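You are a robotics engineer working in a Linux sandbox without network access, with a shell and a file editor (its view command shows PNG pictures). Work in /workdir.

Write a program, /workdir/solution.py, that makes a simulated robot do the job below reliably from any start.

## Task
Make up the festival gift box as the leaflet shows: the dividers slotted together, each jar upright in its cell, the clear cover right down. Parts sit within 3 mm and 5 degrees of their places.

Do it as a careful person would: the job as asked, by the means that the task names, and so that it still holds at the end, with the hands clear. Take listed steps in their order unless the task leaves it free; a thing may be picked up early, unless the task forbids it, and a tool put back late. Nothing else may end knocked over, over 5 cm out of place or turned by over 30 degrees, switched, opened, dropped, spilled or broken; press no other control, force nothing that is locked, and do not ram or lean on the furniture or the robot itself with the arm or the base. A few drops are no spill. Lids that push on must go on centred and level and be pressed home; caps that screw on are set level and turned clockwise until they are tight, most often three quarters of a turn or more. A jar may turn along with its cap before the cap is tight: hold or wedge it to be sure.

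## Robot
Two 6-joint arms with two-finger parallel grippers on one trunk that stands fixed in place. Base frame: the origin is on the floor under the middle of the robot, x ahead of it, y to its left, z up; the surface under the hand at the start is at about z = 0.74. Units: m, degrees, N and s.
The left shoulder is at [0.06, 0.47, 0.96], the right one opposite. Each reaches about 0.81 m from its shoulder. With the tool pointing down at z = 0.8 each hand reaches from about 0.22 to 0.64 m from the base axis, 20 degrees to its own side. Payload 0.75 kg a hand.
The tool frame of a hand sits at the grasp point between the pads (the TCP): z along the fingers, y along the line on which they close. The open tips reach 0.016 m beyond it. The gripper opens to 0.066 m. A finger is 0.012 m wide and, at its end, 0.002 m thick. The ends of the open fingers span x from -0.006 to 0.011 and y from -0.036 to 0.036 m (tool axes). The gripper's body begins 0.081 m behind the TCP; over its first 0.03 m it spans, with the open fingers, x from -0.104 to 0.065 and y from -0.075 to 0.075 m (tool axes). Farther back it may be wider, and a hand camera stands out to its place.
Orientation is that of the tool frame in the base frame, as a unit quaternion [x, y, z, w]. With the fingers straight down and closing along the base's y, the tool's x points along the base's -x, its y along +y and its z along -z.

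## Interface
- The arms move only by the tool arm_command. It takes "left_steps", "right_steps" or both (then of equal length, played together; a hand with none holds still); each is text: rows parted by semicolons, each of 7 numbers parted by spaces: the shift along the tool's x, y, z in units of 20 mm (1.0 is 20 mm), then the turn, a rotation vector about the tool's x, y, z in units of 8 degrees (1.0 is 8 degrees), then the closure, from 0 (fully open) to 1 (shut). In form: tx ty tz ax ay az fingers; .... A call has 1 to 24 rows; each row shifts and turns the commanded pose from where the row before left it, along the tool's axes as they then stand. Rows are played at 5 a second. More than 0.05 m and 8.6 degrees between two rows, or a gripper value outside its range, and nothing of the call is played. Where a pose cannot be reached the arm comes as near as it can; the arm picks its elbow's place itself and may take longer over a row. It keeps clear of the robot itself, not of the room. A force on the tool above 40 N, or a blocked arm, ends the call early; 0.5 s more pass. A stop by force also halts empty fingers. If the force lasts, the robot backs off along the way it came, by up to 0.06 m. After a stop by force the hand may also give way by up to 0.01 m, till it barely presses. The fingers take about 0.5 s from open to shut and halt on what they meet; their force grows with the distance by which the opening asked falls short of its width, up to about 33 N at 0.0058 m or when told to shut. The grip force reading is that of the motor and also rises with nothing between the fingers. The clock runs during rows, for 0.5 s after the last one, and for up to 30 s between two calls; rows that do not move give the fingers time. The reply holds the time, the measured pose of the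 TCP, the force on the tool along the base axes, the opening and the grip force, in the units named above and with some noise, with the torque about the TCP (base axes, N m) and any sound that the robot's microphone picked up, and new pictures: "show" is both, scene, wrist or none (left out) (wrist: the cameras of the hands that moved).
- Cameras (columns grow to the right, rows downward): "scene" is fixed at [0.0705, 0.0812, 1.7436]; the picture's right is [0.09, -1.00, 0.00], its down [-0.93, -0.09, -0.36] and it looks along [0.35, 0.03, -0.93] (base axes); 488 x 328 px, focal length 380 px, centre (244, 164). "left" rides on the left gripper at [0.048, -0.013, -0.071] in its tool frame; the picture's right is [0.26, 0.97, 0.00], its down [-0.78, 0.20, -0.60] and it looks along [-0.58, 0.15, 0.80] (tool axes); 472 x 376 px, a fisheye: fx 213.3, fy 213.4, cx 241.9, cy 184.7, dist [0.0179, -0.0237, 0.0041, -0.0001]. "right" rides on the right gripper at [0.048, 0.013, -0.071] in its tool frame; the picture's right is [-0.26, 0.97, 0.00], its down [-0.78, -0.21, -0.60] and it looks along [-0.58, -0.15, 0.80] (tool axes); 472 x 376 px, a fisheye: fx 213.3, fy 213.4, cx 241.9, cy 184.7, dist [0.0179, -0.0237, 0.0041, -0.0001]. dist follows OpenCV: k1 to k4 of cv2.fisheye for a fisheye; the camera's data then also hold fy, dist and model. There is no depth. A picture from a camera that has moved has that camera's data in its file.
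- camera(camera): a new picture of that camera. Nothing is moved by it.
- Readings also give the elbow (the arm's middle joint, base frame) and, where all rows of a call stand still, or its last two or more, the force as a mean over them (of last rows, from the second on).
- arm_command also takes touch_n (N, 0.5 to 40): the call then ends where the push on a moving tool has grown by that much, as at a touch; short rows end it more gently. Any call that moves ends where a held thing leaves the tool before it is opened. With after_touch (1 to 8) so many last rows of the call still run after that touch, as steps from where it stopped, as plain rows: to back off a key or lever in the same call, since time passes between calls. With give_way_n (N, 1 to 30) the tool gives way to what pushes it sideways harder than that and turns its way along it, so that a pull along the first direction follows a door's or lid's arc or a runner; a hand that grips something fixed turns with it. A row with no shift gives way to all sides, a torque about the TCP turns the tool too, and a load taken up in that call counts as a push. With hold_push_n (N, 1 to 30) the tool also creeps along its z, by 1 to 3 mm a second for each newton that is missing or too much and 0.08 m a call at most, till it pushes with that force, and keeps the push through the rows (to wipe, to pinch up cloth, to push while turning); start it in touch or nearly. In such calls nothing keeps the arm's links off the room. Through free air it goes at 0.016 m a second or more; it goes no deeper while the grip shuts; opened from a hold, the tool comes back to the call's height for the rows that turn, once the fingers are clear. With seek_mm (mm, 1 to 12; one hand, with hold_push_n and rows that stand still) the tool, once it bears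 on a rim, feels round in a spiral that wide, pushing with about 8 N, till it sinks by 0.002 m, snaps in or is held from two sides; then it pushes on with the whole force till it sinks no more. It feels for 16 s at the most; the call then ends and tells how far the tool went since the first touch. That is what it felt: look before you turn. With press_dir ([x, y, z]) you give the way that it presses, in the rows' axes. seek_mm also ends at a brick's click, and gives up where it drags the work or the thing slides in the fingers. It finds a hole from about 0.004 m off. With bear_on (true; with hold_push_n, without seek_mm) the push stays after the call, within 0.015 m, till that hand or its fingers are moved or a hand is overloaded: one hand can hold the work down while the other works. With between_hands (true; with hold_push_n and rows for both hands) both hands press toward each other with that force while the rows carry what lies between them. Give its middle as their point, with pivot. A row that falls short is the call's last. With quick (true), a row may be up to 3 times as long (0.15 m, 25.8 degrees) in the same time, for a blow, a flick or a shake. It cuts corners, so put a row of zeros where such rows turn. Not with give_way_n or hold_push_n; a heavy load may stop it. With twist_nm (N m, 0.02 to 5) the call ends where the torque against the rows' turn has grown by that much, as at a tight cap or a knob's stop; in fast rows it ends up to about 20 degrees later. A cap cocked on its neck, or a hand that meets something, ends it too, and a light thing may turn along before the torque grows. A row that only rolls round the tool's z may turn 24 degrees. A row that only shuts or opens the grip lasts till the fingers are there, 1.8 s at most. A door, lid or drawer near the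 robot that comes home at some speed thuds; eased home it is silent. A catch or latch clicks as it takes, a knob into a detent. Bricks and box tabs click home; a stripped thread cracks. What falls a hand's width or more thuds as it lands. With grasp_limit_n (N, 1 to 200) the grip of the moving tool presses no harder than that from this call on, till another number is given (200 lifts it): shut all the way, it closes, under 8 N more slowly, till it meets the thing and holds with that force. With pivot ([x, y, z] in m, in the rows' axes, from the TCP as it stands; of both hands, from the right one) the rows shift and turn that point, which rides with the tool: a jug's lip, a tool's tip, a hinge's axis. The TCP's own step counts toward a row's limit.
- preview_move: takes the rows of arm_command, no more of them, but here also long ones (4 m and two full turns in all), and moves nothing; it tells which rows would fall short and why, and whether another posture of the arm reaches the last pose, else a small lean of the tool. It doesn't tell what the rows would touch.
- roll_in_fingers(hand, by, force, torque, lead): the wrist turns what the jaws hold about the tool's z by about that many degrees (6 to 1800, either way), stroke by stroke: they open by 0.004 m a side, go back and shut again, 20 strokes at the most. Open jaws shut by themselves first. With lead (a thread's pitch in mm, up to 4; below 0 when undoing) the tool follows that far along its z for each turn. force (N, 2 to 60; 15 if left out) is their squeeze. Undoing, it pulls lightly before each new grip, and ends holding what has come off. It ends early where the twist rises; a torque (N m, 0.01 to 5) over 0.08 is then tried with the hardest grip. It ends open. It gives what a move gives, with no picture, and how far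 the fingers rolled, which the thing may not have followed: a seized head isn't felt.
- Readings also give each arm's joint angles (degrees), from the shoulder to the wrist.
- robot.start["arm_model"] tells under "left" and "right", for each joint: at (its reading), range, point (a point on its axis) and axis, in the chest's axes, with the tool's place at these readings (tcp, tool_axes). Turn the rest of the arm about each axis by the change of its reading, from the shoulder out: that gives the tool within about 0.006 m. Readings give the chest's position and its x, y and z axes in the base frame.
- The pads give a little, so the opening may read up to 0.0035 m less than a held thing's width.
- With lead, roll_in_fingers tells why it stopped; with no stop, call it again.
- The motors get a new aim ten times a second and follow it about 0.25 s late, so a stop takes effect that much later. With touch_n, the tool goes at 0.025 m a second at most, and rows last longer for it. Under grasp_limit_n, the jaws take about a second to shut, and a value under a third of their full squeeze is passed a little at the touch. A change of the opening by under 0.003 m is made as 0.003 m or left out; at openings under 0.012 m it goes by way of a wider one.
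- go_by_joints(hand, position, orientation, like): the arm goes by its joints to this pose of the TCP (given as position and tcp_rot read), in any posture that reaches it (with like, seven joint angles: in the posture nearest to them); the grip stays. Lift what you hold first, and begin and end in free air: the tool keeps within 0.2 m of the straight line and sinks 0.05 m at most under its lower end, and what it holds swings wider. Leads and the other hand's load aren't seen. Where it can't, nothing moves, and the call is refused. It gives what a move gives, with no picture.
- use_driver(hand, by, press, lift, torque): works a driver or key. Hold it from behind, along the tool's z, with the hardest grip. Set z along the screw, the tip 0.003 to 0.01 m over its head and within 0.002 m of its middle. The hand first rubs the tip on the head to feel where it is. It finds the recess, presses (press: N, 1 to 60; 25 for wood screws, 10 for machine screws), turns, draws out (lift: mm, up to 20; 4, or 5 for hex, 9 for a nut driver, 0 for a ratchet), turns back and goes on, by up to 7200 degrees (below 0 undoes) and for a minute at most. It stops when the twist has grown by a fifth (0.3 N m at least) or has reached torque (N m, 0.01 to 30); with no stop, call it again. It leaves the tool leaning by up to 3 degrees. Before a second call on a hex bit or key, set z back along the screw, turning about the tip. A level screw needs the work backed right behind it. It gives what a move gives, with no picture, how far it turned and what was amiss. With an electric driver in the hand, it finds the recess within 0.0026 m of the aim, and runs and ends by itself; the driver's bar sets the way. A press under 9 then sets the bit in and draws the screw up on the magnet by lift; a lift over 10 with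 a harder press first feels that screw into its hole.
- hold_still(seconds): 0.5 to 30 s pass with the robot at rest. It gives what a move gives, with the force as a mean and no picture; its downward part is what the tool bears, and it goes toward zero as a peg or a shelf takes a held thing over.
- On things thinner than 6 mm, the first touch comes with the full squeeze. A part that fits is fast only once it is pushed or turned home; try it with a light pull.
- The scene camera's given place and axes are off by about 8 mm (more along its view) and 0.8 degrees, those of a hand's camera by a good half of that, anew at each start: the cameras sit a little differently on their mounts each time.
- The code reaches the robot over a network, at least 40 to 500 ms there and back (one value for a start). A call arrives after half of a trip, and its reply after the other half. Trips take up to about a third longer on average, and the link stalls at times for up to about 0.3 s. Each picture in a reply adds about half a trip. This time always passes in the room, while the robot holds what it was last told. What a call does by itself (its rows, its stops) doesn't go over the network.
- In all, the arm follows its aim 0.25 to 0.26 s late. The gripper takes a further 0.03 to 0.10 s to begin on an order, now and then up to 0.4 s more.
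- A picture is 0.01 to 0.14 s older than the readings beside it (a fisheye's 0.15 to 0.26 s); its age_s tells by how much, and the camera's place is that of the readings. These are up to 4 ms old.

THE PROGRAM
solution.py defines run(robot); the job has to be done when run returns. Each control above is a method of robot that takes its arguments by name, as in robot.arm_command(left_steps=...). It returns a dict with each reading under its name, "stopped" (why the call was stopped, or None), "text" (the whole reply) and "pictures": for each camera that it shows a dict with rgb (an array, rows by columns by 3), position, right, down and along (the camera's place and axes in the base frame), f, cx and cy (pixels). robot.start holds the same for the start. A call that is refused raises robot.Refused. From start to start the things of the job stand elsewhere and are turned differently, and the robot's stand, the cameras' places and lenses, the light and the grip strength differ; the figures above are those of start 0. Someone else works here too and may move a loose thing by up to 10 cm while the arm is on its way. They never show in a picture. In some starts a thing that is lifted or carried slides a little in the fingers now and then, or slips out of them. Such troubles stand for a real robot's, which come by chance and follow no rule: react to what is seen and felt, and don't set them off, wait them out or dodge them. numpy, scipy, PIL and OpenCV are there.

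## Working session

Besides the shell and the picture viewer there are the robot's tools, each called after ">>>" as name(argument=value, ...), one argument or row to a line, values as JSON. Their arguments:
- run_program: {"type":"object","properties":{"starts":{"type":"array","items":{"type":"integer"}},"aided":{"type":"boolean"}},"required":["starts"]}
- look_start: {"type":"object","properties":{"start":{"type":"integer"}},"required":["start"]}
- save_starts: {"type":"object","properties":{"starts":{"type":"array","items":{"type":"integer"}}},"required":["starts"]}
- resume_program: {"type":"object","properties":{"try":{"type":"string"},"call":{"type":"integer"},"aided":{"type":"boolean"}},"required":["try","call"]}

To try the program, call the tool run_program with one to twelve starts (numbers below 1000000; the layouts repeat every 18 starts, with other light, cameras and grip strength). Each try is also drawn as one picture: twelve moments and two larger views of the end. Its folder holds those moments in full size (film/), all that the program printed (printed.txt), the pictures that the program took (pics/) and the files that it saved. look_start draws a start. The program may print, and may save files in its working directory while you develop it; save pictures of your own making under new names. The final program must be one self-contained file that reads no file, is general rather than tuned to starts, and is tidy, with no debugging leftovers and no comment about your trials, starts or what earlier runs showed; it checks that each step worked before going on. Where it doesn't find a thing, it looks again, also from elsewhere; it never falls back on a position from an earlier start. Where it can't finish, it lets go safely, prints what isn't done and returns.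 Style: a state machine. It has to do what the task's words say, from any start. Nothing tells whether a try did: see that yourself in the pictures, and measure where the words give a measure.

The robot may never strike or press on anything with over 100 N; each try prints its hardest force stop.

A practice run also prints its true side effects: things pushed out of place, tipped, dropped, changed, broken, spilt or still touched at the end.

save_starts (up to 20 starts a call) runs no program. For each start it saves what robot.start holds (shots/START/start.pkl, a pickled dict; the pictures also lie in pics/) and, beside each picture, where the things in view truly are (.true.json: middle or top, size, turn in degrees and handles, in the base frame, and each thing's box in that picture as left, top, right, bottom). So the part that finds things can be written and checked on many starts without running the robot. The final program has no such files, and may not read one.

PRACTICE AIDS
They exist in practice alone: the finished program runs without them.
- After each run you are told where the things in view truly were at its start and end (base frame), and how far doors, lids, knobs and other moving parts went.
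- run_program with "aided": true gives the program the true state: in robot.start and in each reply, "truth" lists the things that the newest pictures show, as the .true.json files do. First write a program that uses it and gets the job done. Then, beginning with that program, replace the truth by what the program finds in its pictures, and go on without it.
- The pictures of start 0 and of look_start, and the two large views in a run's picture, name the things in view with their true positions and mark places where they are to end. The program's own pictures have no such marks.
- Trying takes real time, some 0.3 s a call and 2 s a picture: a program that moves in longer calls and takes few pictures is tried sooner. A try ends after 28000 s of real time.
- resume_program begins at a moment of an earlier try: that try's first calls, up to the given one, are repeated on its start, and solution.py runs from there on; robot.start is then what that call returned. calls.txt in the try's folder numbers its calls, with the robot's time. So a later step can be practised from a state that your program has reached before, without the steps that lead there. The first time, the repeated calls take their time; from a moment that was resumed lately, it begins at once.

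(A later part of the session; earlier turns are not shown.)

View /workdir/v/scene0.png

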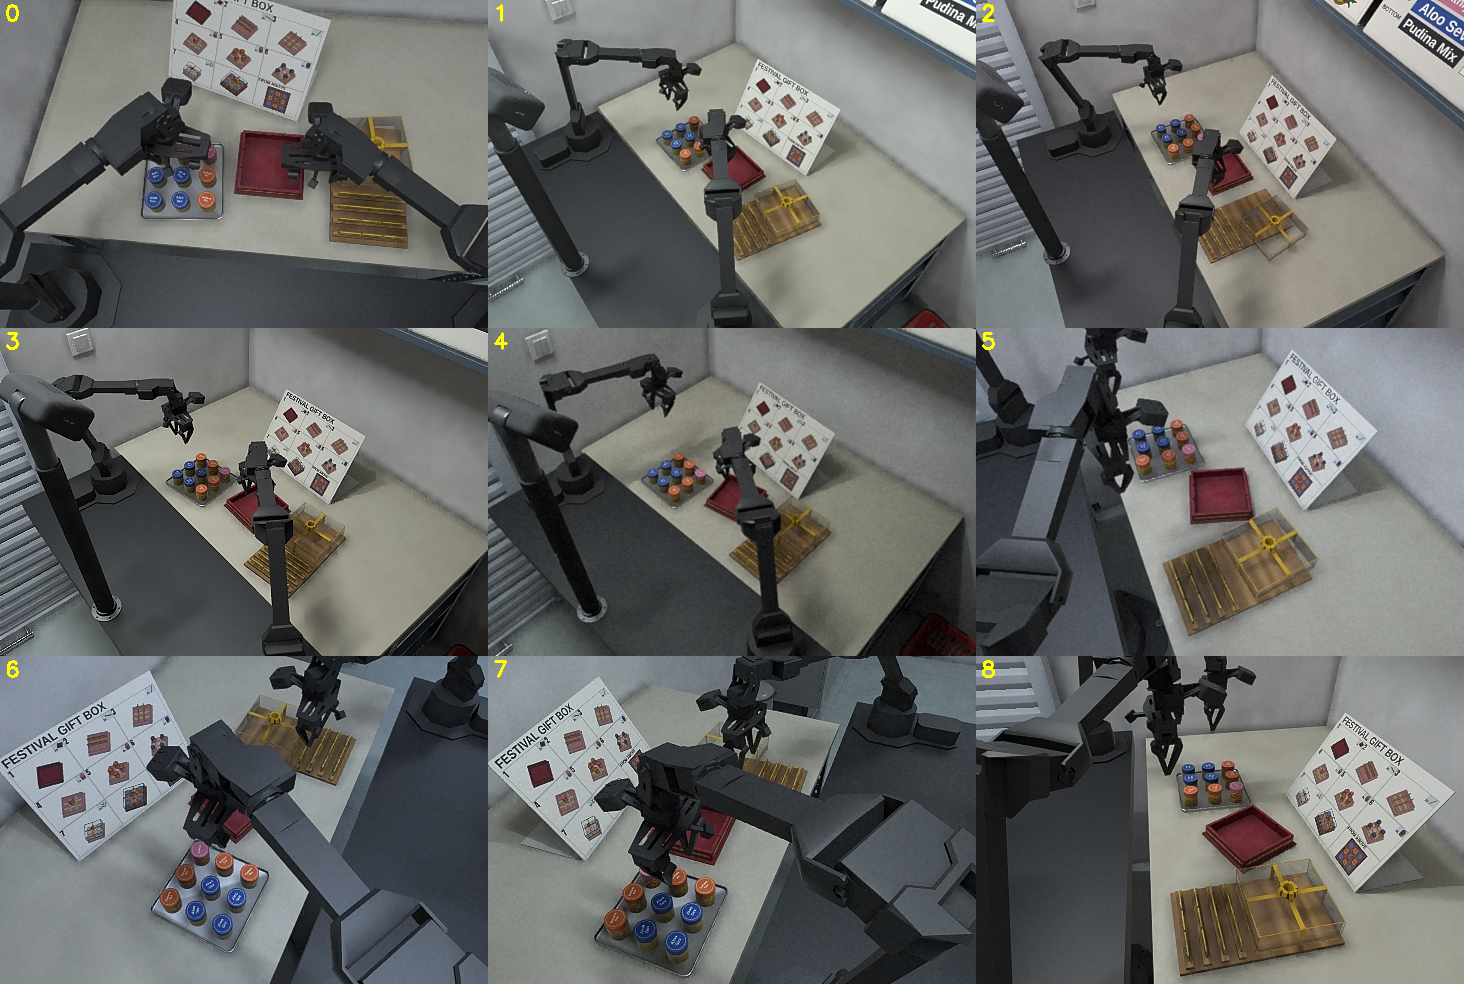

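View /workdir/v/scene1.png

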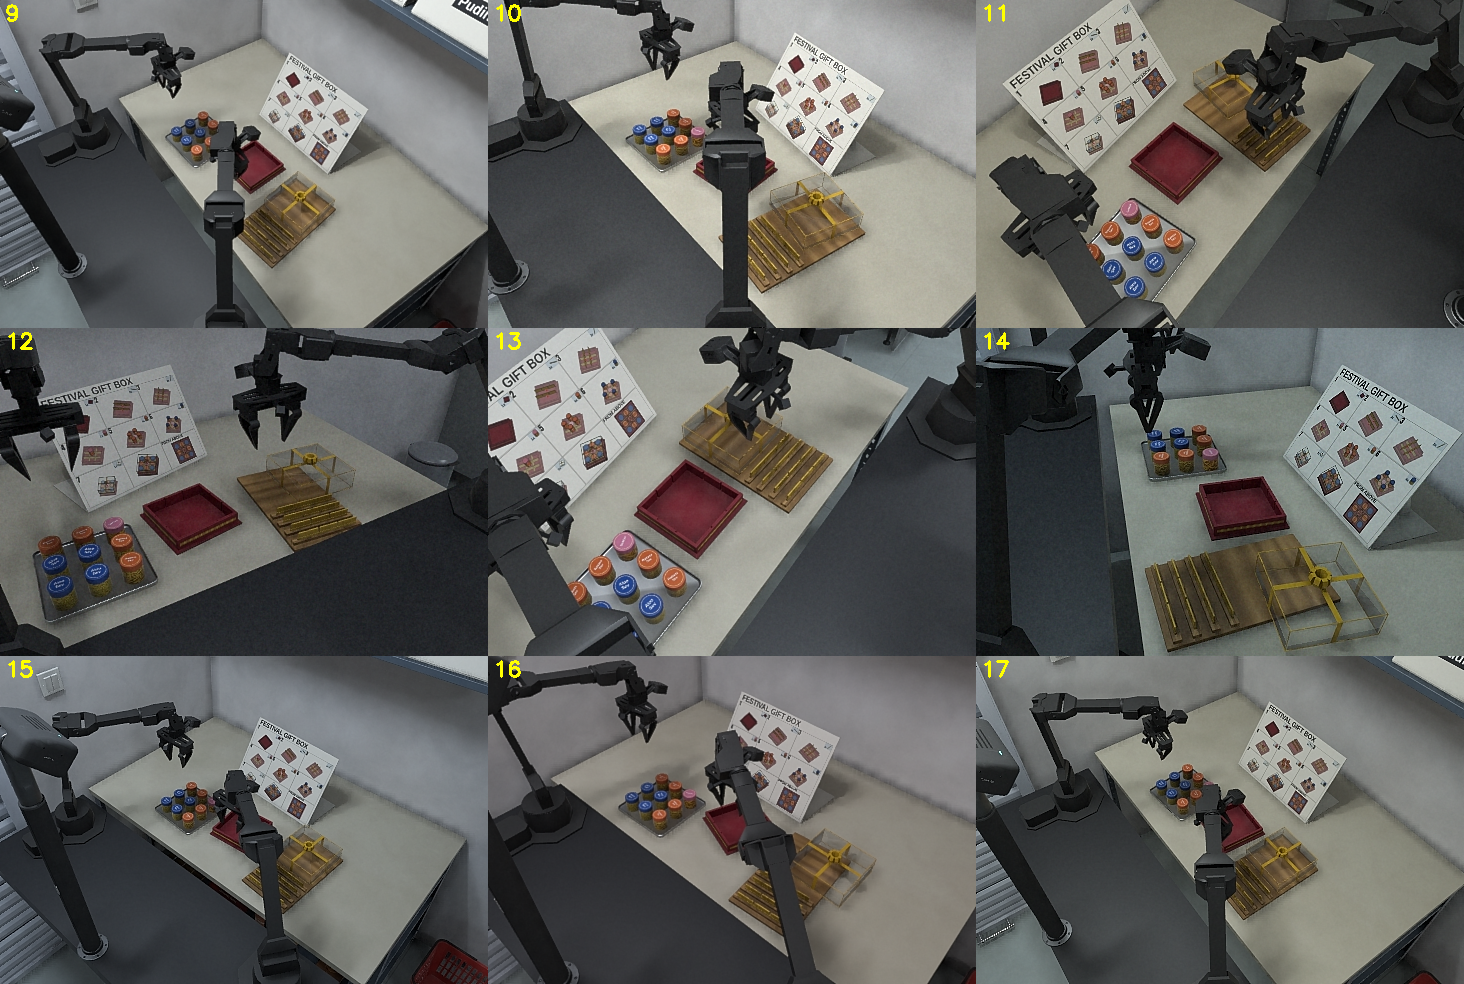

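View /workdir/v/right0.png

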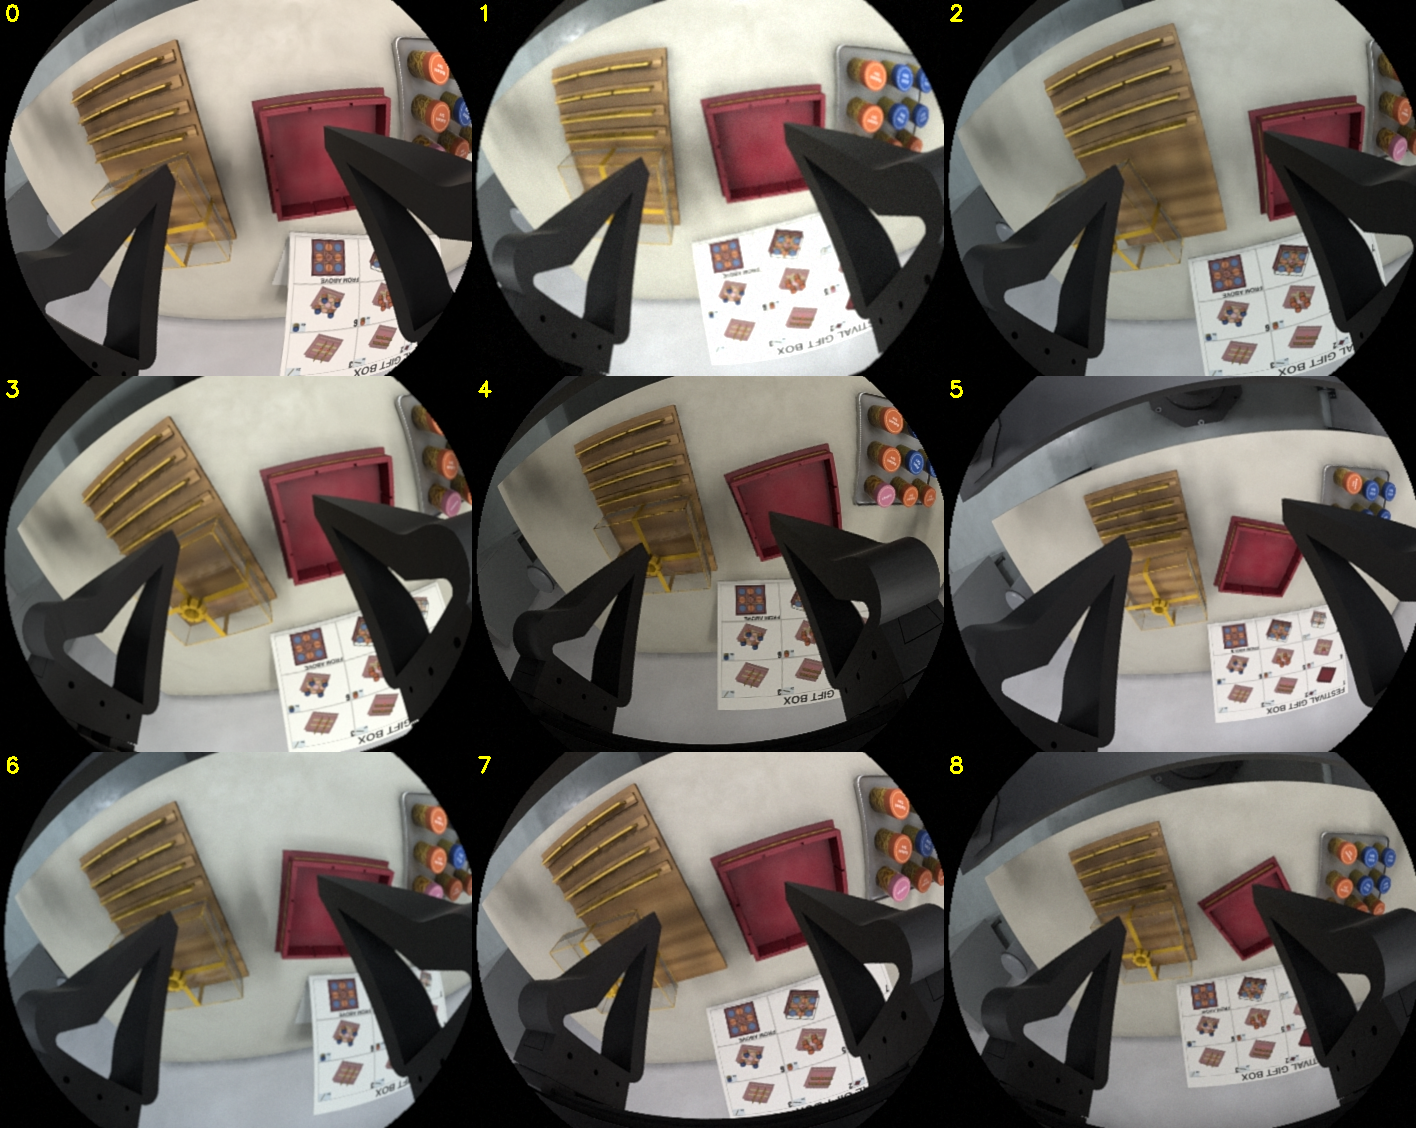

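```bash
cd /workdir; python3 -c "
import pickle, cv2, numpy as np
from PIL import Image
d=pickle.load(open('shots/6/start.pkl','rb'))
a=d['pictures']['scene']['rgb'][0:210,0:200]
d=pickle.load(open('shots/13/start.pkl','rb'))
b=d['pictures']['scene']['rgb'][0:210,0:200]
Image.fromarray(cv2.resize(np.hstack([a,b]),None,fx=4,fy=4,interpolation=cv2.INTER_CUBIC)).save('v/a.png')
"; cat shots/1/pics/000_left.true.json | head -c 3000
```

```text
{"time_s": 0.0, "things": [{"name": "gift box", "centre": [0.469, 0.044, 0.757], "size": [0.188, 0.188, 0.035], "yaw": -90.0, "tilt": 0, "foot_top_z": [0.74, 0.775], "box": [43, 51, 155, 155]}, {"name": "card divider", "centre": [0.285, -0.179, 0.764], "size": [0.163, 0.003, 0.028], "yaw": -103.0, "tilt": 0, "foot_top_z": [0.75, 0.778], "box": [26, 30, 50, 56]}, {"name": "card divider", "centre": [0.319, -0.186, 0.764], "size": [0.163, 0.003, 0.028], "yaw": -103.0, "tilt": 0, "foot_top_z": [0.75, 0.778], "box": [20, 44, 47, 75]}, {"name": "card divider", "centre": [0.353, -0.194, 0.764], "size": [0.163, 0.003, 0.028], "yaw": -103.0, "tilt": 180, "foot_top_z": [0.75, 0.778], "box": [14, 58, 45, 92]}, {"name": "card divider", "centre": [0.387, -0.202, 0.764], "size": [0.163, 0.003, 0.028], "yaw": -103.0, "tilt": 180, "foot_top_z": [0.75, 0.778], "box": [10, 72, 43, 109]}, {"name": "aloo sev jar", "centre": [0.421, 0.275, 0.77], "size": [0.045, 0.045, 0.052], "yaw": -115.0, "tilt": 0, "foot_top_z": [0.744, 0.796], "box": [210, 103, 242, 141]}, {"name": "ratlami sev jar", "centre": [0.489, 0.344, 0.77], "size": [0.045, 0.045, 0.052], "yaw": -78.0, "tilt": 0, "foot_top_z": [0.744, 0.796], "box": [246, 150, 275, 187]}, {"name": "aloo sev jar", "centre": [0.353, 0.343, 0.77], "size": [0.045, 0.045, 0.052], "yaw": -91.0, "tilt": 0, "foot_top_z":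 [0.744, 0.796], "box": [264, 71, 303, 106]}, {"name": "ratlami sev jar", "centre": [0.353, 0.207, 0.77], "size": [0.045, 0.045, 0.052], "yaw": -104.0, "tilt": 0, "foot_top_z": [0.744, 0.796], "box": [166, 52, 207, 89]}, {"name": "gathiya jar", "centre": [0.489, 0.208, 0.77], "size": [0.045, 0.045, 0.052], "yaw": -67.0, "tilt": 0, "foot_top_z": [0.744, 0.796], "box": [164, 135, 195, 173]}, {"name": "ratlami sev jar", "centre": [0.489, 0.276, 0.77], "size": [0.045, 0.045, 0.052], "yaw": -80.0, "tilt": 0, "foot_top_z": [0.744, 0.796], "box": [204, 142, 233, 179]}, {"name": "aloo sev jar", "centre": [0.353, 0.275, 0.77], "size": [0.045, 0.045, 0.052], "yaw": -93.0, "tilt": 0, "foot_top_z": [0.744, 0.796], "box": [217, 61, 253, 96]}, {"name": "ratlami sev jar", "centre": [0.421, 0.207, 0.77], "size": [0.045, 0.045, 0.052], "yaw": -106.0, "tilt": 0, "foot_top_z": [0.744, 0.796], "box": [162, 95, 200, 134]}, {"name": "aloo sev jar", "centre": [0.421, 0.343, 0.77], "size": [0.045, 0.045, 0.052], "yaw": -69.0, "tilt": 0, "foot_top_z": [0.744, 0.796], "box": [255, 111, 288, 150]}, {"name": "clear cover", "centre": [0.502, -0.228, 0.789], "size": [0.18, 0.18, 0.079], "yaw": -103.0, "tilt": 0, "foot_top_z": [0.75, 0.829], "box": [2, 76, 55, 164]}, {"name": "jar tray", "centre": [0.421, 0.275, 0.746], "size": [0.22, 0.22, 0.012], "yaw": -90.0, "tilt": 0, "foot_top_z": [0.74, 0.752], "box": [155, 39, 316, 183]}]}
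```

View /workdir/v/a.png

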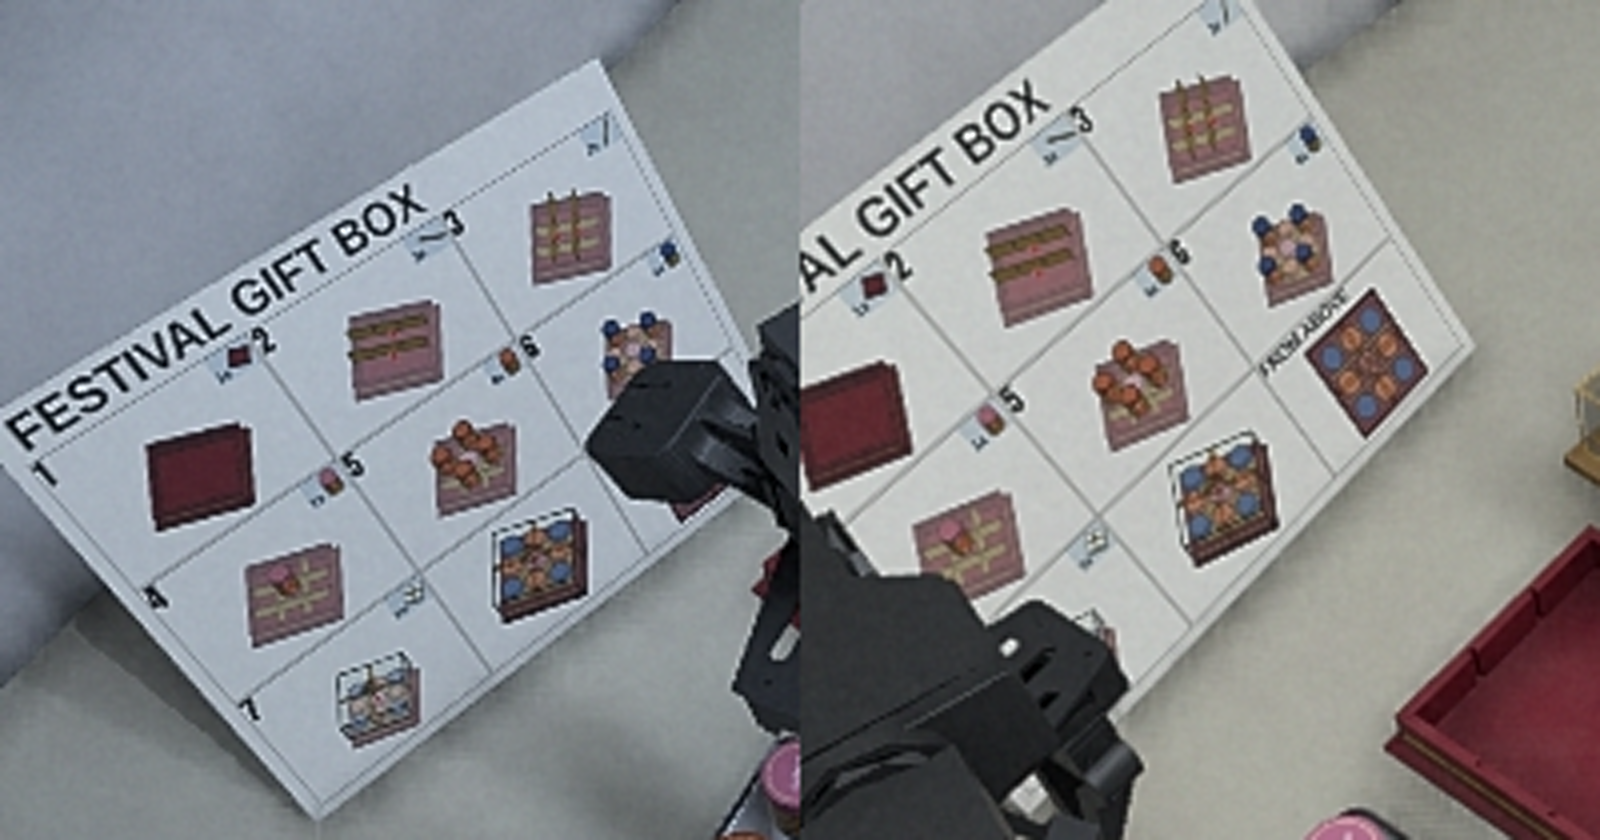

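```bash
cd /workdir; cat > solution.py <<'E'
import numpy as np, pickle
from scipy.spatial.transform import Rotation as Ro

def down(yaw, pitch=0):
    return Ro.from_euler('z', yaw, degrees=True).as_matrix() @ np.diag([-1., 1, -1]) @ Ro.from_euler('y', pitch, degrees=True).as_matrix()

class Arm:
    def __init__(s, robot, side, log):
        s.r, s.side, s.log = robot, side, log
        s.take(robot.start)
        s.cp, s.cR = s.p.copy(), s.R.copy()
        s.g = 0
    def take(s, d):
        s.p = np.array(d[s.side + '_position']); s.R = Ro.from_quat(d[s.side + '_tcp_rot']).as_matrix(); s.d = d
    def go(s, p, R, g=None, show=None, step=0.03, still=0, **kw):
        if g is not None: s.g = g
        p = np.array(p, float)
        rv = Ro.from_matrix(s.cR.T @ R).as_rotvec()
        n = int(max(1, np.ceil(np.linalg.norm(p - s.cp) / step), np.ceil(np.degrees(np.linalg.norm(rv)) / 8)))
        rows = []
        Rk = s.cR
        for k in range(n):
            t = Rk.T @ (p - s.cp) / n / 0.02
            rows.append(list(t) + list(np.degrees(rv) / n / 8) + [s.g])
            Rk = Rk @ Ro.from_rotvec(rv / n).as_matrix()
        rows += [[0] * 6 + [s.g]] * still
        for i in range(0, len(rows), 24):
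            a = {s.side + '_steps': '; '.join(' '.join('%.4f' % v for v in r) for r in rows[i:i + 24])}
            if show and i + 24 >= len(rows): a['show'] = show
            d = s.r.arm_command(**a, **kw)
        s.cp, s.cR = p, R
        s.take(d)
        s.log.append(dict(side=s.side, cp=p, cR=R, d=d))
        print(len(s.log), s.side, 'cmd', p.round(4), 'err mm', ((s.p - p) * 1000).round(1), 'rot', Ro.from_matrix(s.R @ R.T).as_rotvec(degrees=True).round(2), 'F', d[s.side + '_ft_force'], d['stopped'], d['t'], d[s.side + '_joint angles'])
        return d

def run(robot):
    log = []
    L, Rr = Arm(robot, 'left', log), Arm(robot, 'right', log)
    T = {}
    for t in robot.start['truth']:
        T.setdefault(t['name'], []).append(t)
    b = np.array(T['gift box'][0]['centre'])
    d = L.go([0.38, 0.33, 0.9], down(0), show='wrist', still=2)
    print(d['text'])
    L.go([0.36, 0.28, 0.84], down(0), show='wrist', still=2)
    L.go([0.30, 0.40, 0.98], down(0))
    Rr.go([b[0], b[1], 0.92], down(0), show='both', still=2)
    Rr.go([b[0], b[1], 0.86], down(0), show='wrist', still=2)
    Rr.go([b[0], b[1], 0.81], down(0), show='wrist', still=2)
    Rr.go([b[0] + 0.03, b[1], 0.785], down(0), g=0.0, show='wrist', still=2)
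    Rr.go([b[0], b[1], 0.81], down(0), g=1, show='both', still=4)
    Rr.go([b[0], b[1], 0.86], down(0), g=0.5, show='wrist', still=4)
    Rr.go([b[0]-0.06, b[1], 0.88], down(0, 20), g=0, show='wrist', still=4)
    Rr.go([b[0]-0.06, b[1], 0.90], down(0, -20), g=0, show='wrist', still=4)
    Rr.go([0.33, -0.218, 0.92], down(0), show='wrist', still=2)
    Rr.go([0.28, -0.218, 0.82], down(0), show='wrist', still=2)
    Rr.go([0.28, -0.218, 0.90], down(0))
    Rr.go([0.50, -0.218, 0.90], down(0), show='wrist', still=2)
    Rr.go([0.50, -0.218, 0.86], down(0), show='wrist', still=2)
    Rr.go([0.33, -0.218, 0.90], down(90), show='both', still=2)
    Rr.go([0.31, -0.218, 0.82], down(90), show='both', still=2)
    pickle.dump(log, open('log.pkl', 'wb'))
E
```

```text
(no output)
```

>>> run_program(
  starts=[0],
  aided=true,
)

```text
start 0: the program ran to its end; ended at 38 s after 18 calls; force stops 0; side effects: none; picture: runs/003_start0/film.png
truly, at the start (base frame, m): gift box middle [0.461, 0.048, 0.757], turned -90.0 degrees; card divider middle [0.281, -0.218, 0.764], turned -90.0 degrees; card divider middle [0.316, -0.218, 0.764], turned -90.0 degrees; card divider middle [0.351, -0.218, 0.764], turned -90.0 degrees; card divider middle [0.386, -0.218, 0.764], turned -90.0 degrees; aloo sev jar middle [0.392, 0.283, 0.77], turned -109.0 degrees; ratlami sev jar middle [0.453, 0.357, 0.77], turned -72.0 degrees; aloo sev jar middle [0.317, 0.344, 0.77], turned -85.0 degrees; ratlami sev jar middle [0.331, 0.209, 0.77], turned -98.0 degrees; gathiya jar middle [0.466, 0.222, 0.77], turned -61.0 degrees; ratlami sev jar middle [0.459, 0.29, 0.77], turned -74.0 degrees; aloo sev jar middle [0.324, 0.277, 0.77], turned -87.0 degrees; ratlami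 sev jar middle [0.398, 0.215, 0.77], turned -100.0 degrees; aloo sev jar middle [0.385, 0.351, 0.77], turned -63.0 degrees; clear cover middle [0.514, -0.223, 0.789], turned -173.0 degrees; divider board middle [0.431, -0.218, 0.749], turned -90.0 degrees
truly, at the end (base frame, m): gift box middle [0.461, 0.048, 0.757], turned -90.0 degrees; card divider middle [0.281, -0.218, 0.764], turned -90.0 degrees; card divider middle [0.316, -0.218, 0.764], turned -90.0 degrees; card divider middle [0.351, -0.218, 0.764], turned -90.0 degrees; card divider middle [0.386, -0.218, 0.764], turned -90.0 degrees; aloo sev jar middle [0.392, 0.283, 0.77], turned -109.0 degrees; ratlami sev jar middle [0.453, 0.357, 0.77], turned -72.0 degrees; aloo sev jar middle [0.317, 0.344, 0.77], turned -85.0 degrees; ratlami sev jar middle [0.331, 0.209, 0.77], turned -98.0 degrees; gathiya jar middle [0.466, 0.222, 0.77], turned -61.0 degrees; ratlami sev jar middle [0.459, 0.29, 0.77], turned -74.0 degrees; aloo sev jar middle [0.324, 0.277, 0.77], turned -87.0 degrees; ratlami sev jar middle [0.398, 0.215, 0.77], turned -100.0 degrees; aloo sev jar middle [0.385, 0.351, 0.77], turned -63.0 degrees; clear cover middle [0.514, -0.223, 0.789], turned -173.0 degrees; divider board middle [0.431, -0.218, 0.749], turned -90.0 degrees
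 49.2, 32.1]
3 left cmd [0.3  0.4  0.98] err mm [ 0.1 -2.2 -4.6] rot [-0.11  0.46 -0.23] F [2.1, -0.1, -2.5] None 6.2 [16.6, -17.7, 0.0, 124.9, 0.2, 73.3, 16.3]
4 right cmd [0.461 0.048 0.92 ] err mm [-70.1 -46.6  29.2] rot [ 0.23 -0.11  0.11] F [-4.5, -6.4, -1.0] None 7.4 [54.9, 58.2, 0.0, 15.9, 0.1, 105.6, 54.8]
5 right cmd [0.461 0.048 0.86 ] err mm [-70.6 -48.2  10. ] rot [-1.15  1.03  0.  ] F [9.5, 14.4, -0.2] None 9.3 [54.9, 55.2, 0.0, 37.2, 0.1, 89.2, 54.8]
6 right cmd [0.461 0.048 0.81 ] err mm [-70.3 -48.7  20.2] rot [-0.57  0.46  0.  ] F [5.8, 8.5, 0.9] None 11.0 [54.8, 55.6, 0.0, 44.2, 0.1, 81.1, 54.7]
7 right cmd [0.491 0.048 0.785] err mm [-71.5 -46.9  27.1] rot [0.   0.11 0.  ] F [-4.6, -5.9, 1.2] None 12.7 [52.6, 63.0, 0.0, 32.9, 0.1, 84.1, 52.5]
8 right cmd [0.461 0.048 0.81 ] err mm [-71.7 -52.    7.3] rot [-1.72  1.37  0.  ] F [10.7, 14.1, -1.9] None 14.7 [54.7, 56.9, 0.0, 44.1, 0.2, 81.2, 54.6]
9 right cmd [0.461 0.048 0.86 ] err mm [-71.7 -51.7   3.2] rot [-1.95  1.49  0.11] F [-0.8, -2.0, -4.9] None 16.8 [54.7, 55.1, 0.0, 38.7, 0.2, 88.6, 54.6]
10 right cmd [0.401 0.048 0.88 ] err mm [-70.8 -48.8  23.9] rot [-0.07 -0.08  0.25] F [-6.6, -8.1, -1.9] None 19.0 [54.2, 54.6, 0.0, 34.1, 16.4, 102.9, 56.0]
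11 right cmd [0.401 0.048 0.9  ] err mm [-68.9 -49.6  10.3] rot [-1.83  0.89 -0.21] F [4.6, 9.1, -1.2] None 21.6 [66.4, 36.3, 0.0, 66.7, -19.1, 71.8, 71.5]
12 right cmd [ 0.33  -0.218  0.92 ] err mm [-67.1 -45.   22.8] rot [-0.11  0.34 -0.11] F [3.7, 5.5, -0.7] None 24.8 [45.4, -8.0, 0.0, 122.2, 0.2, 66.1, 45.3]
13 right cmd [ 0.28  -0.218  0.82 ] err mm [-65.9 -45.4  30.8] rot [ 0.8  -0.46  0.  ] F [1.7, 0.5, 3.7] None 26.8 [53.2, -3.2, 0.0, 138.2, 0.2, 44.1, 53.0]
14 right cmd [ 0.28  -0.218  0.9  ] err mm [-71.6 -50.3  20.4] rot [-0.69  0.69 -0.11] F [0.0, -0.4, -4.8] None 28.2 [53.5, -12.8, 0.0, 131.8, 0.3, 62.0, 53.4]
15 right cmd [ 0.5   -0.218  0.9  ] err mm [-71.6 -46.8  25.6] rot [0.34 0.34 0.  ] F [-7.1, -4.3, -0.6] None 30.9 [28.9, 16.3, 0.0, 94.3, 0.5, 69.5, 28.8]
16 right cmd [ 0.5   -0.218  0.86 ] err mm [-69.1 -45.6  31.8] rot [ 0.57 -0.23 -0.11] F [1.4, 0.7, 3.8] None 32.5 [28.9, 19.0, 0.0, 97.2, 0.5, 63.4, 28.8]
17 right cmd [ 0.33  -0.218  0.9  ] err mm [-66.9 -48.4  23.5] rot [-0.08  0.24 -0.32] F [4.5, 5.3, -1.6] None 36.1 [45.0, -6.7, 0.0, 124.9, 0.1, 62.1, -44.9]
18 right cmd [ 0.31  -0.218  0.82 ] err mm [-67.6 -45.5  32.1] rot [ 0.65 -0.49  0.16] F [1.8, 0.8, 4.1] None 38.1 [48.5, -0.4, 0.0, 134.6, 0.1, 45.1, -41.7]
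```

```bash
cd /workdir; ls runs/003_start0 runs/003_start0/pics; head -c 2500 runs/003_start0/printed.txt; cat runs/003_start0/calls.txt | cut -c1-200 | head -5
cat > mont.py <<'E'
import sys, numpy as np, cv2
from PIL import Image
def mont(files, out, cols=3, scale=1.0, labels=None):
    ims=[np.array(Image.open(f).convert('RGB')) if isinstance(f,str) else f for f in files]
    ims=[cv2.resize(i,None,fx=scale,fy=scale,interpolation=cv2.INTER_CUBIC if scale>=1 else cv2.INTER_AREA) for i in ims]
    h=max(i.shape[0] for i in ims); w=max(i.shape[1] for i in ims)
    rows=(len(ims)+cols-1)//cols
    S=np.zeros((rows*h,cols*w,3),np.uint8)
    for i,im in enumerate(ims):
        im=im.copy()
        lab=labels[i] if labels else (files[i].split('/')[-1][:-4] if isinstance(files[i],str) else str(i))
        cv2.putText(im,str(lab),(3,14),0,0.5,(0,255,0),1)
        S[(i//cols)*h:(i//cols)*h+im.shape[0],(i%cols)*w:(i%cols)*w+im.shape[1]]=im
    Image.fromarray(S).save(out)
if __name__=='__main__':
    mont(sys.argv[4:],sys.argv[1],int(sys.argv[2]),float(sys.argv[3]))
E
python3 mont.py v/a.png 4 0.8 $(ls runs/003_start0/pics/*right.png runs/003_start0/pics/*left.png | grep -v 000_)
```

```text
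runs/003_start0:
calls.txt
film
film.png
log.pkl
pics
printed.txt
solution.py

runs/003_start0/pics:
000_left.json
000_left.png
000_right.json
000_right.png
000_scene.json
000_scene.png
001_left.json
001_left.png
002_left.json
002_left.png
005_right.json
005_right.png
005_scene.json
005_scene.png
006_right.json
006_right.png
007_right.json
007_right.png
008_right.json
008_right.png
010_right.json
010_right.png
010_scene.json
010_scene.png
011_right.json
011_right.png
012_right.json
012_right.png
013_right.json
013_right.png
015_right.json
015_right.png
016_right.json
016_right.png
019_right.json
019_right.png
020_right.json
020_right.png
022_right.json
022_right.png
022_scene.json
022_scene.png
023_right.json
023_right.png
023_scene.json
023_scene.png
1 left cmd [0.38 0.33 0.9 ] err mm [ 1.1 -1.8  2. ] rot [-0.34 -0.34 -0.23] F [2.3, -1.8, 2.8] None 2.2 [23.8, 5.9, 0.0, 114.3, 0.1, 59.4, 23.5]
t: 2.2
left_position: [0.3811, 0.3282, 0.902]
left_tcp_rot: [0.002, 1.0, -0.003, 0.003]
left_ft_force: [2.3, -1.8, 2.8]
left_mean force: [0.78, -1.08, 2.64]
left_moment: [0.07, 0.1, -0.03]
left_gripper_width: 0.0659
left_gripper_force: 0.2
left_joint angles: [23.8, 5.9, 0.0, 114.3, 0.1, 59.4, 23.5]
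left_elbow: [0.142, 0.434, 1.2522]
right_position: [0.3526, -0.0269, 0.955]
right_tcp_rot: [-0.001, 1.0, -0.006, -0.003]
right_ft_force: [-1.9, -3.9, -1.7]
right_mean force: [-2.28, -3.52, -1.27]
right_moment: [0.18, -0.04, 0.02]
right_gripper_width: 0.0659
right_gripper_force: 0.0
right_joint angles: [56.6, 38.7, 0.0, 51.7, 0.0, 90.4, 56.4]
right_elbow: [0.1892, -0.2749, 1.1571]
left joints allow a turn about the tool's z of: [190.0, -150.0]
chest position: [-0.0001, -0.0001, 0.96]
chest axes: [[1.0, 0.0, 0.0], [0.0, 1.0, 0.0], [0.0, 0.0, 1.0]]
2 left cmd [0.36 0.28 0.84] err mm [ 3.3 -2.4  6.4] rot [-0.57 -0.69 -0.11] F [0.8, -0.4, 2.8] None 4.0 [32.3, 13.1, 0.0, 116.8, 0.2, 49.2, 32.1]
3 left cmd [0.3  0.4  0.98] err mm [ 0.1 -2.2 -4.6] rot [-0.11  0.46 -0.23] F [2.1, -0.1, -2.5] None 6.2 [16.6, -17.7, 0.0, 124.9, 0.2, 73.3, 16.3]
4 right cmd [0.461 0.048 0.92 ] err mm [-70.1 -46.6  29.2] rot [ 0.23 -0.11  0.11] F [-4.5, -6.4, -1.0] None 7.4 [54.9, 58.2, 0.0, 15.9, 0.1, 105.6, 54.8]
5 right cmd [0.461 0.048 0.86 ] err mm [-70.6 -48.2  10. ] rot [-1.15  1.03  0.  ] F [9.5, 14.4, -0.2] None 9.3 [54.9, 55.2, 0.0, 37.2, 0.1, 89.2, 54.8]
6 right cmd [0.461 0.048 0.81 ] err mm [-70.3 -48.7  20.2] rot [-0.57  0.46  0.  ] F [5.8, 8.5, 0.9] None 11.0 [54.8, 55.6, 0.0, 44.2, 0.1, 81.1, 54.7]
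7 right cmd [0.491 0.048 0.785] err mm [-71.5 -46.9  27.1] rot [0.   0.11 0.  ] F [-4.6, -5.9, 1.2] None 12.7 [52.6, 63.0, 0.0, 32.9, 0.1, 84.1, 52.5]
8 right cmd [0.461 0.048 0.81 ] err mm [-71.7 -52.    7.3] rot [-1.72  1.37  0.  ] F [10.7, 14.1, -1.9] None 14.7 [54.7, 56.9, 0.0, 44.1, 0.2, 81.2, 54.6]
9 right cmd [0.461 0.048 0.86 ] err mm [-71.7 -51.7   3.2] rot [-1.95  1.49  0.11] F [-0.8, -2.0, -4.9] None 16.8 [54.7, 55.1, 0.0, 38.7, 0.2, 88.6, 54.6]
10 right cmd [0.401 0.048 0.88 ] err mm [-70.8 -48.8  23.9] rot [-0.07 -0.08  0.25] F [-6.6, -8.1, -1.9] None 19.0 [54.2, 54.6, 0.0, 34.1, 16.4, 102.9, 56.0]
11 right cmd [0.401 0.048 0.9  ] err mm [-68.9 -49.6  10.3] rot [-1.83  0.89 -0.21] F [4.6, 9.1, -1.2] None 21.6 [66.4, 36.3, 0.0,1 2.2 s arm_command
2 4.0 s arm_command
3 6.2 s arm_command
4 7.4 s arm_command
5 9.3 s arm_command
```

View /workdir/v/a.png

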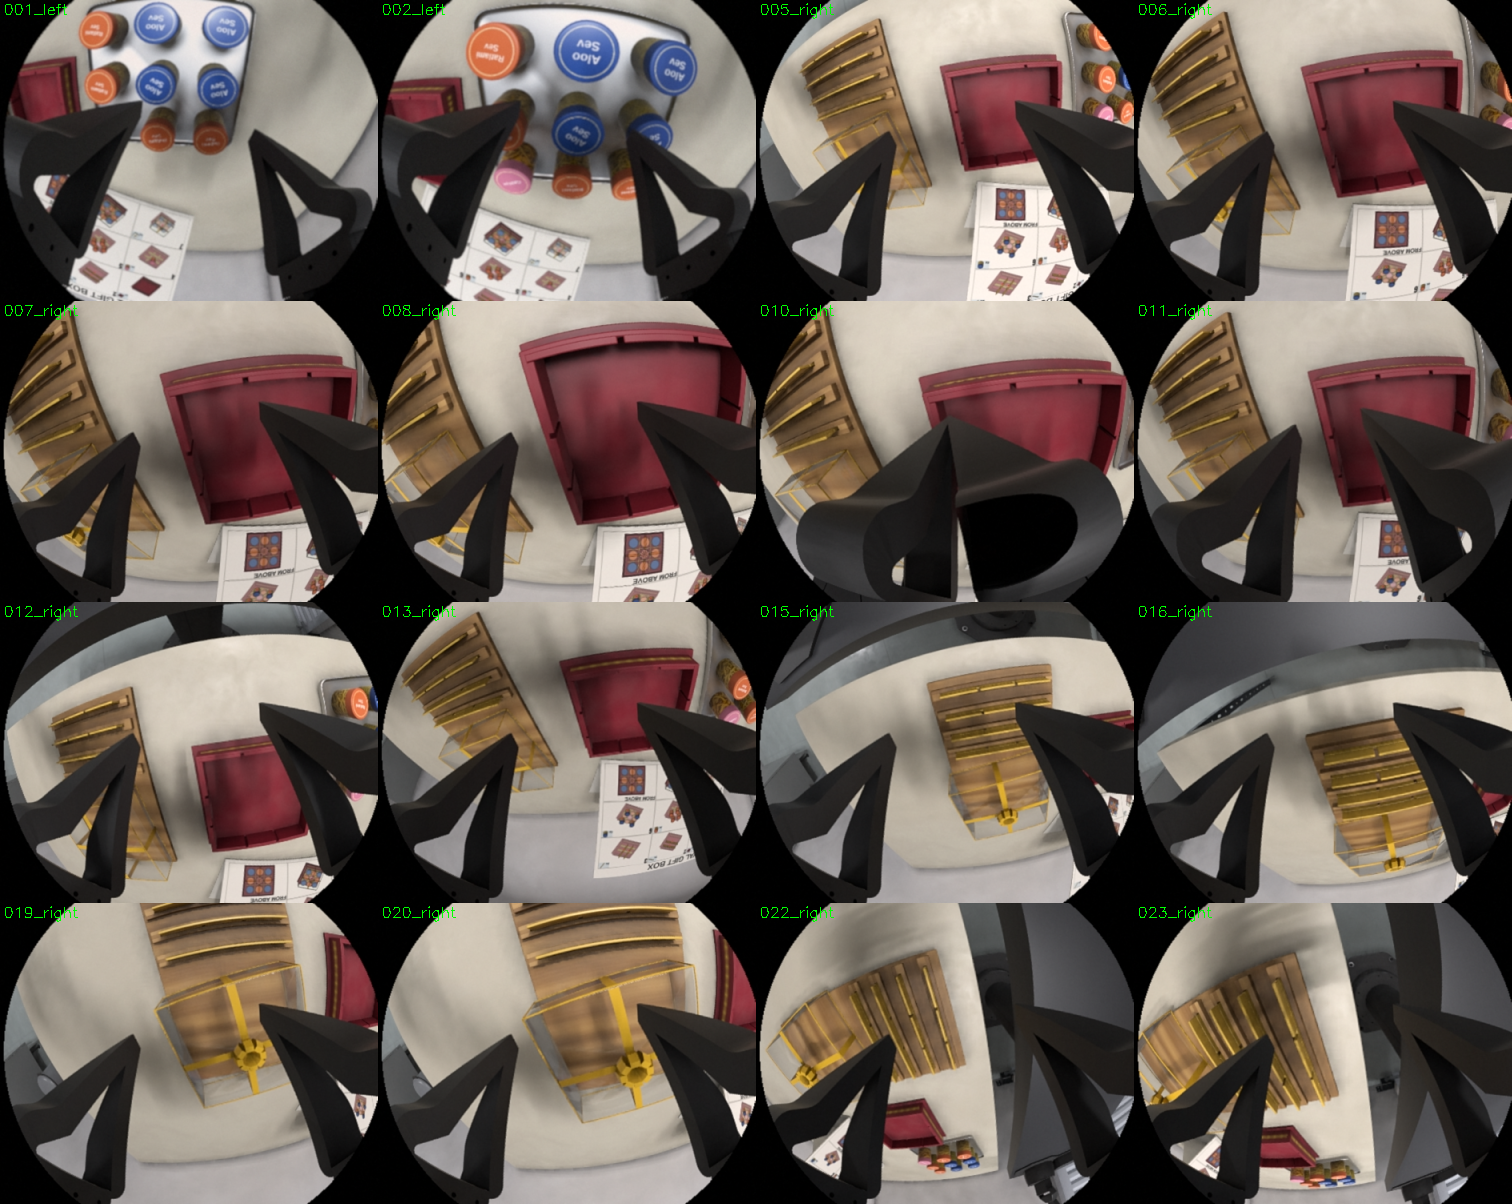

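```bash
cd /workdir; cat > crop.py <<'E'
import sys, numpy as np, cv2
from PIL import Image
from mont import mont
# crop.py out cols scale file:x0,y0,x1,y1 ...
ims=[];labs=[]
for a in sys.argv[4:]:
    f,b=a.split(':'); x0,y0,x1,y1=map(int,b.split(','))
    ims.append(np.array(Image.open(f).convert('RGB'))[y0:y1,x0:x1]); labs.append(a.split('/')[-1])
mont(ims,sys.argv[1],int(sys.argv[2]),float(sys.argv[3]),labs)
E
P=runs/003_start0/pics; python3 crop.py v/a.png 2 2.6 $P/008_right.png:160,10,460,290 $P/010_right.png:180,40,472,290 $P/016_right.png:180,100,472,360 $P/020_right.png:130,20,430,290
```

```text
(no output)
```

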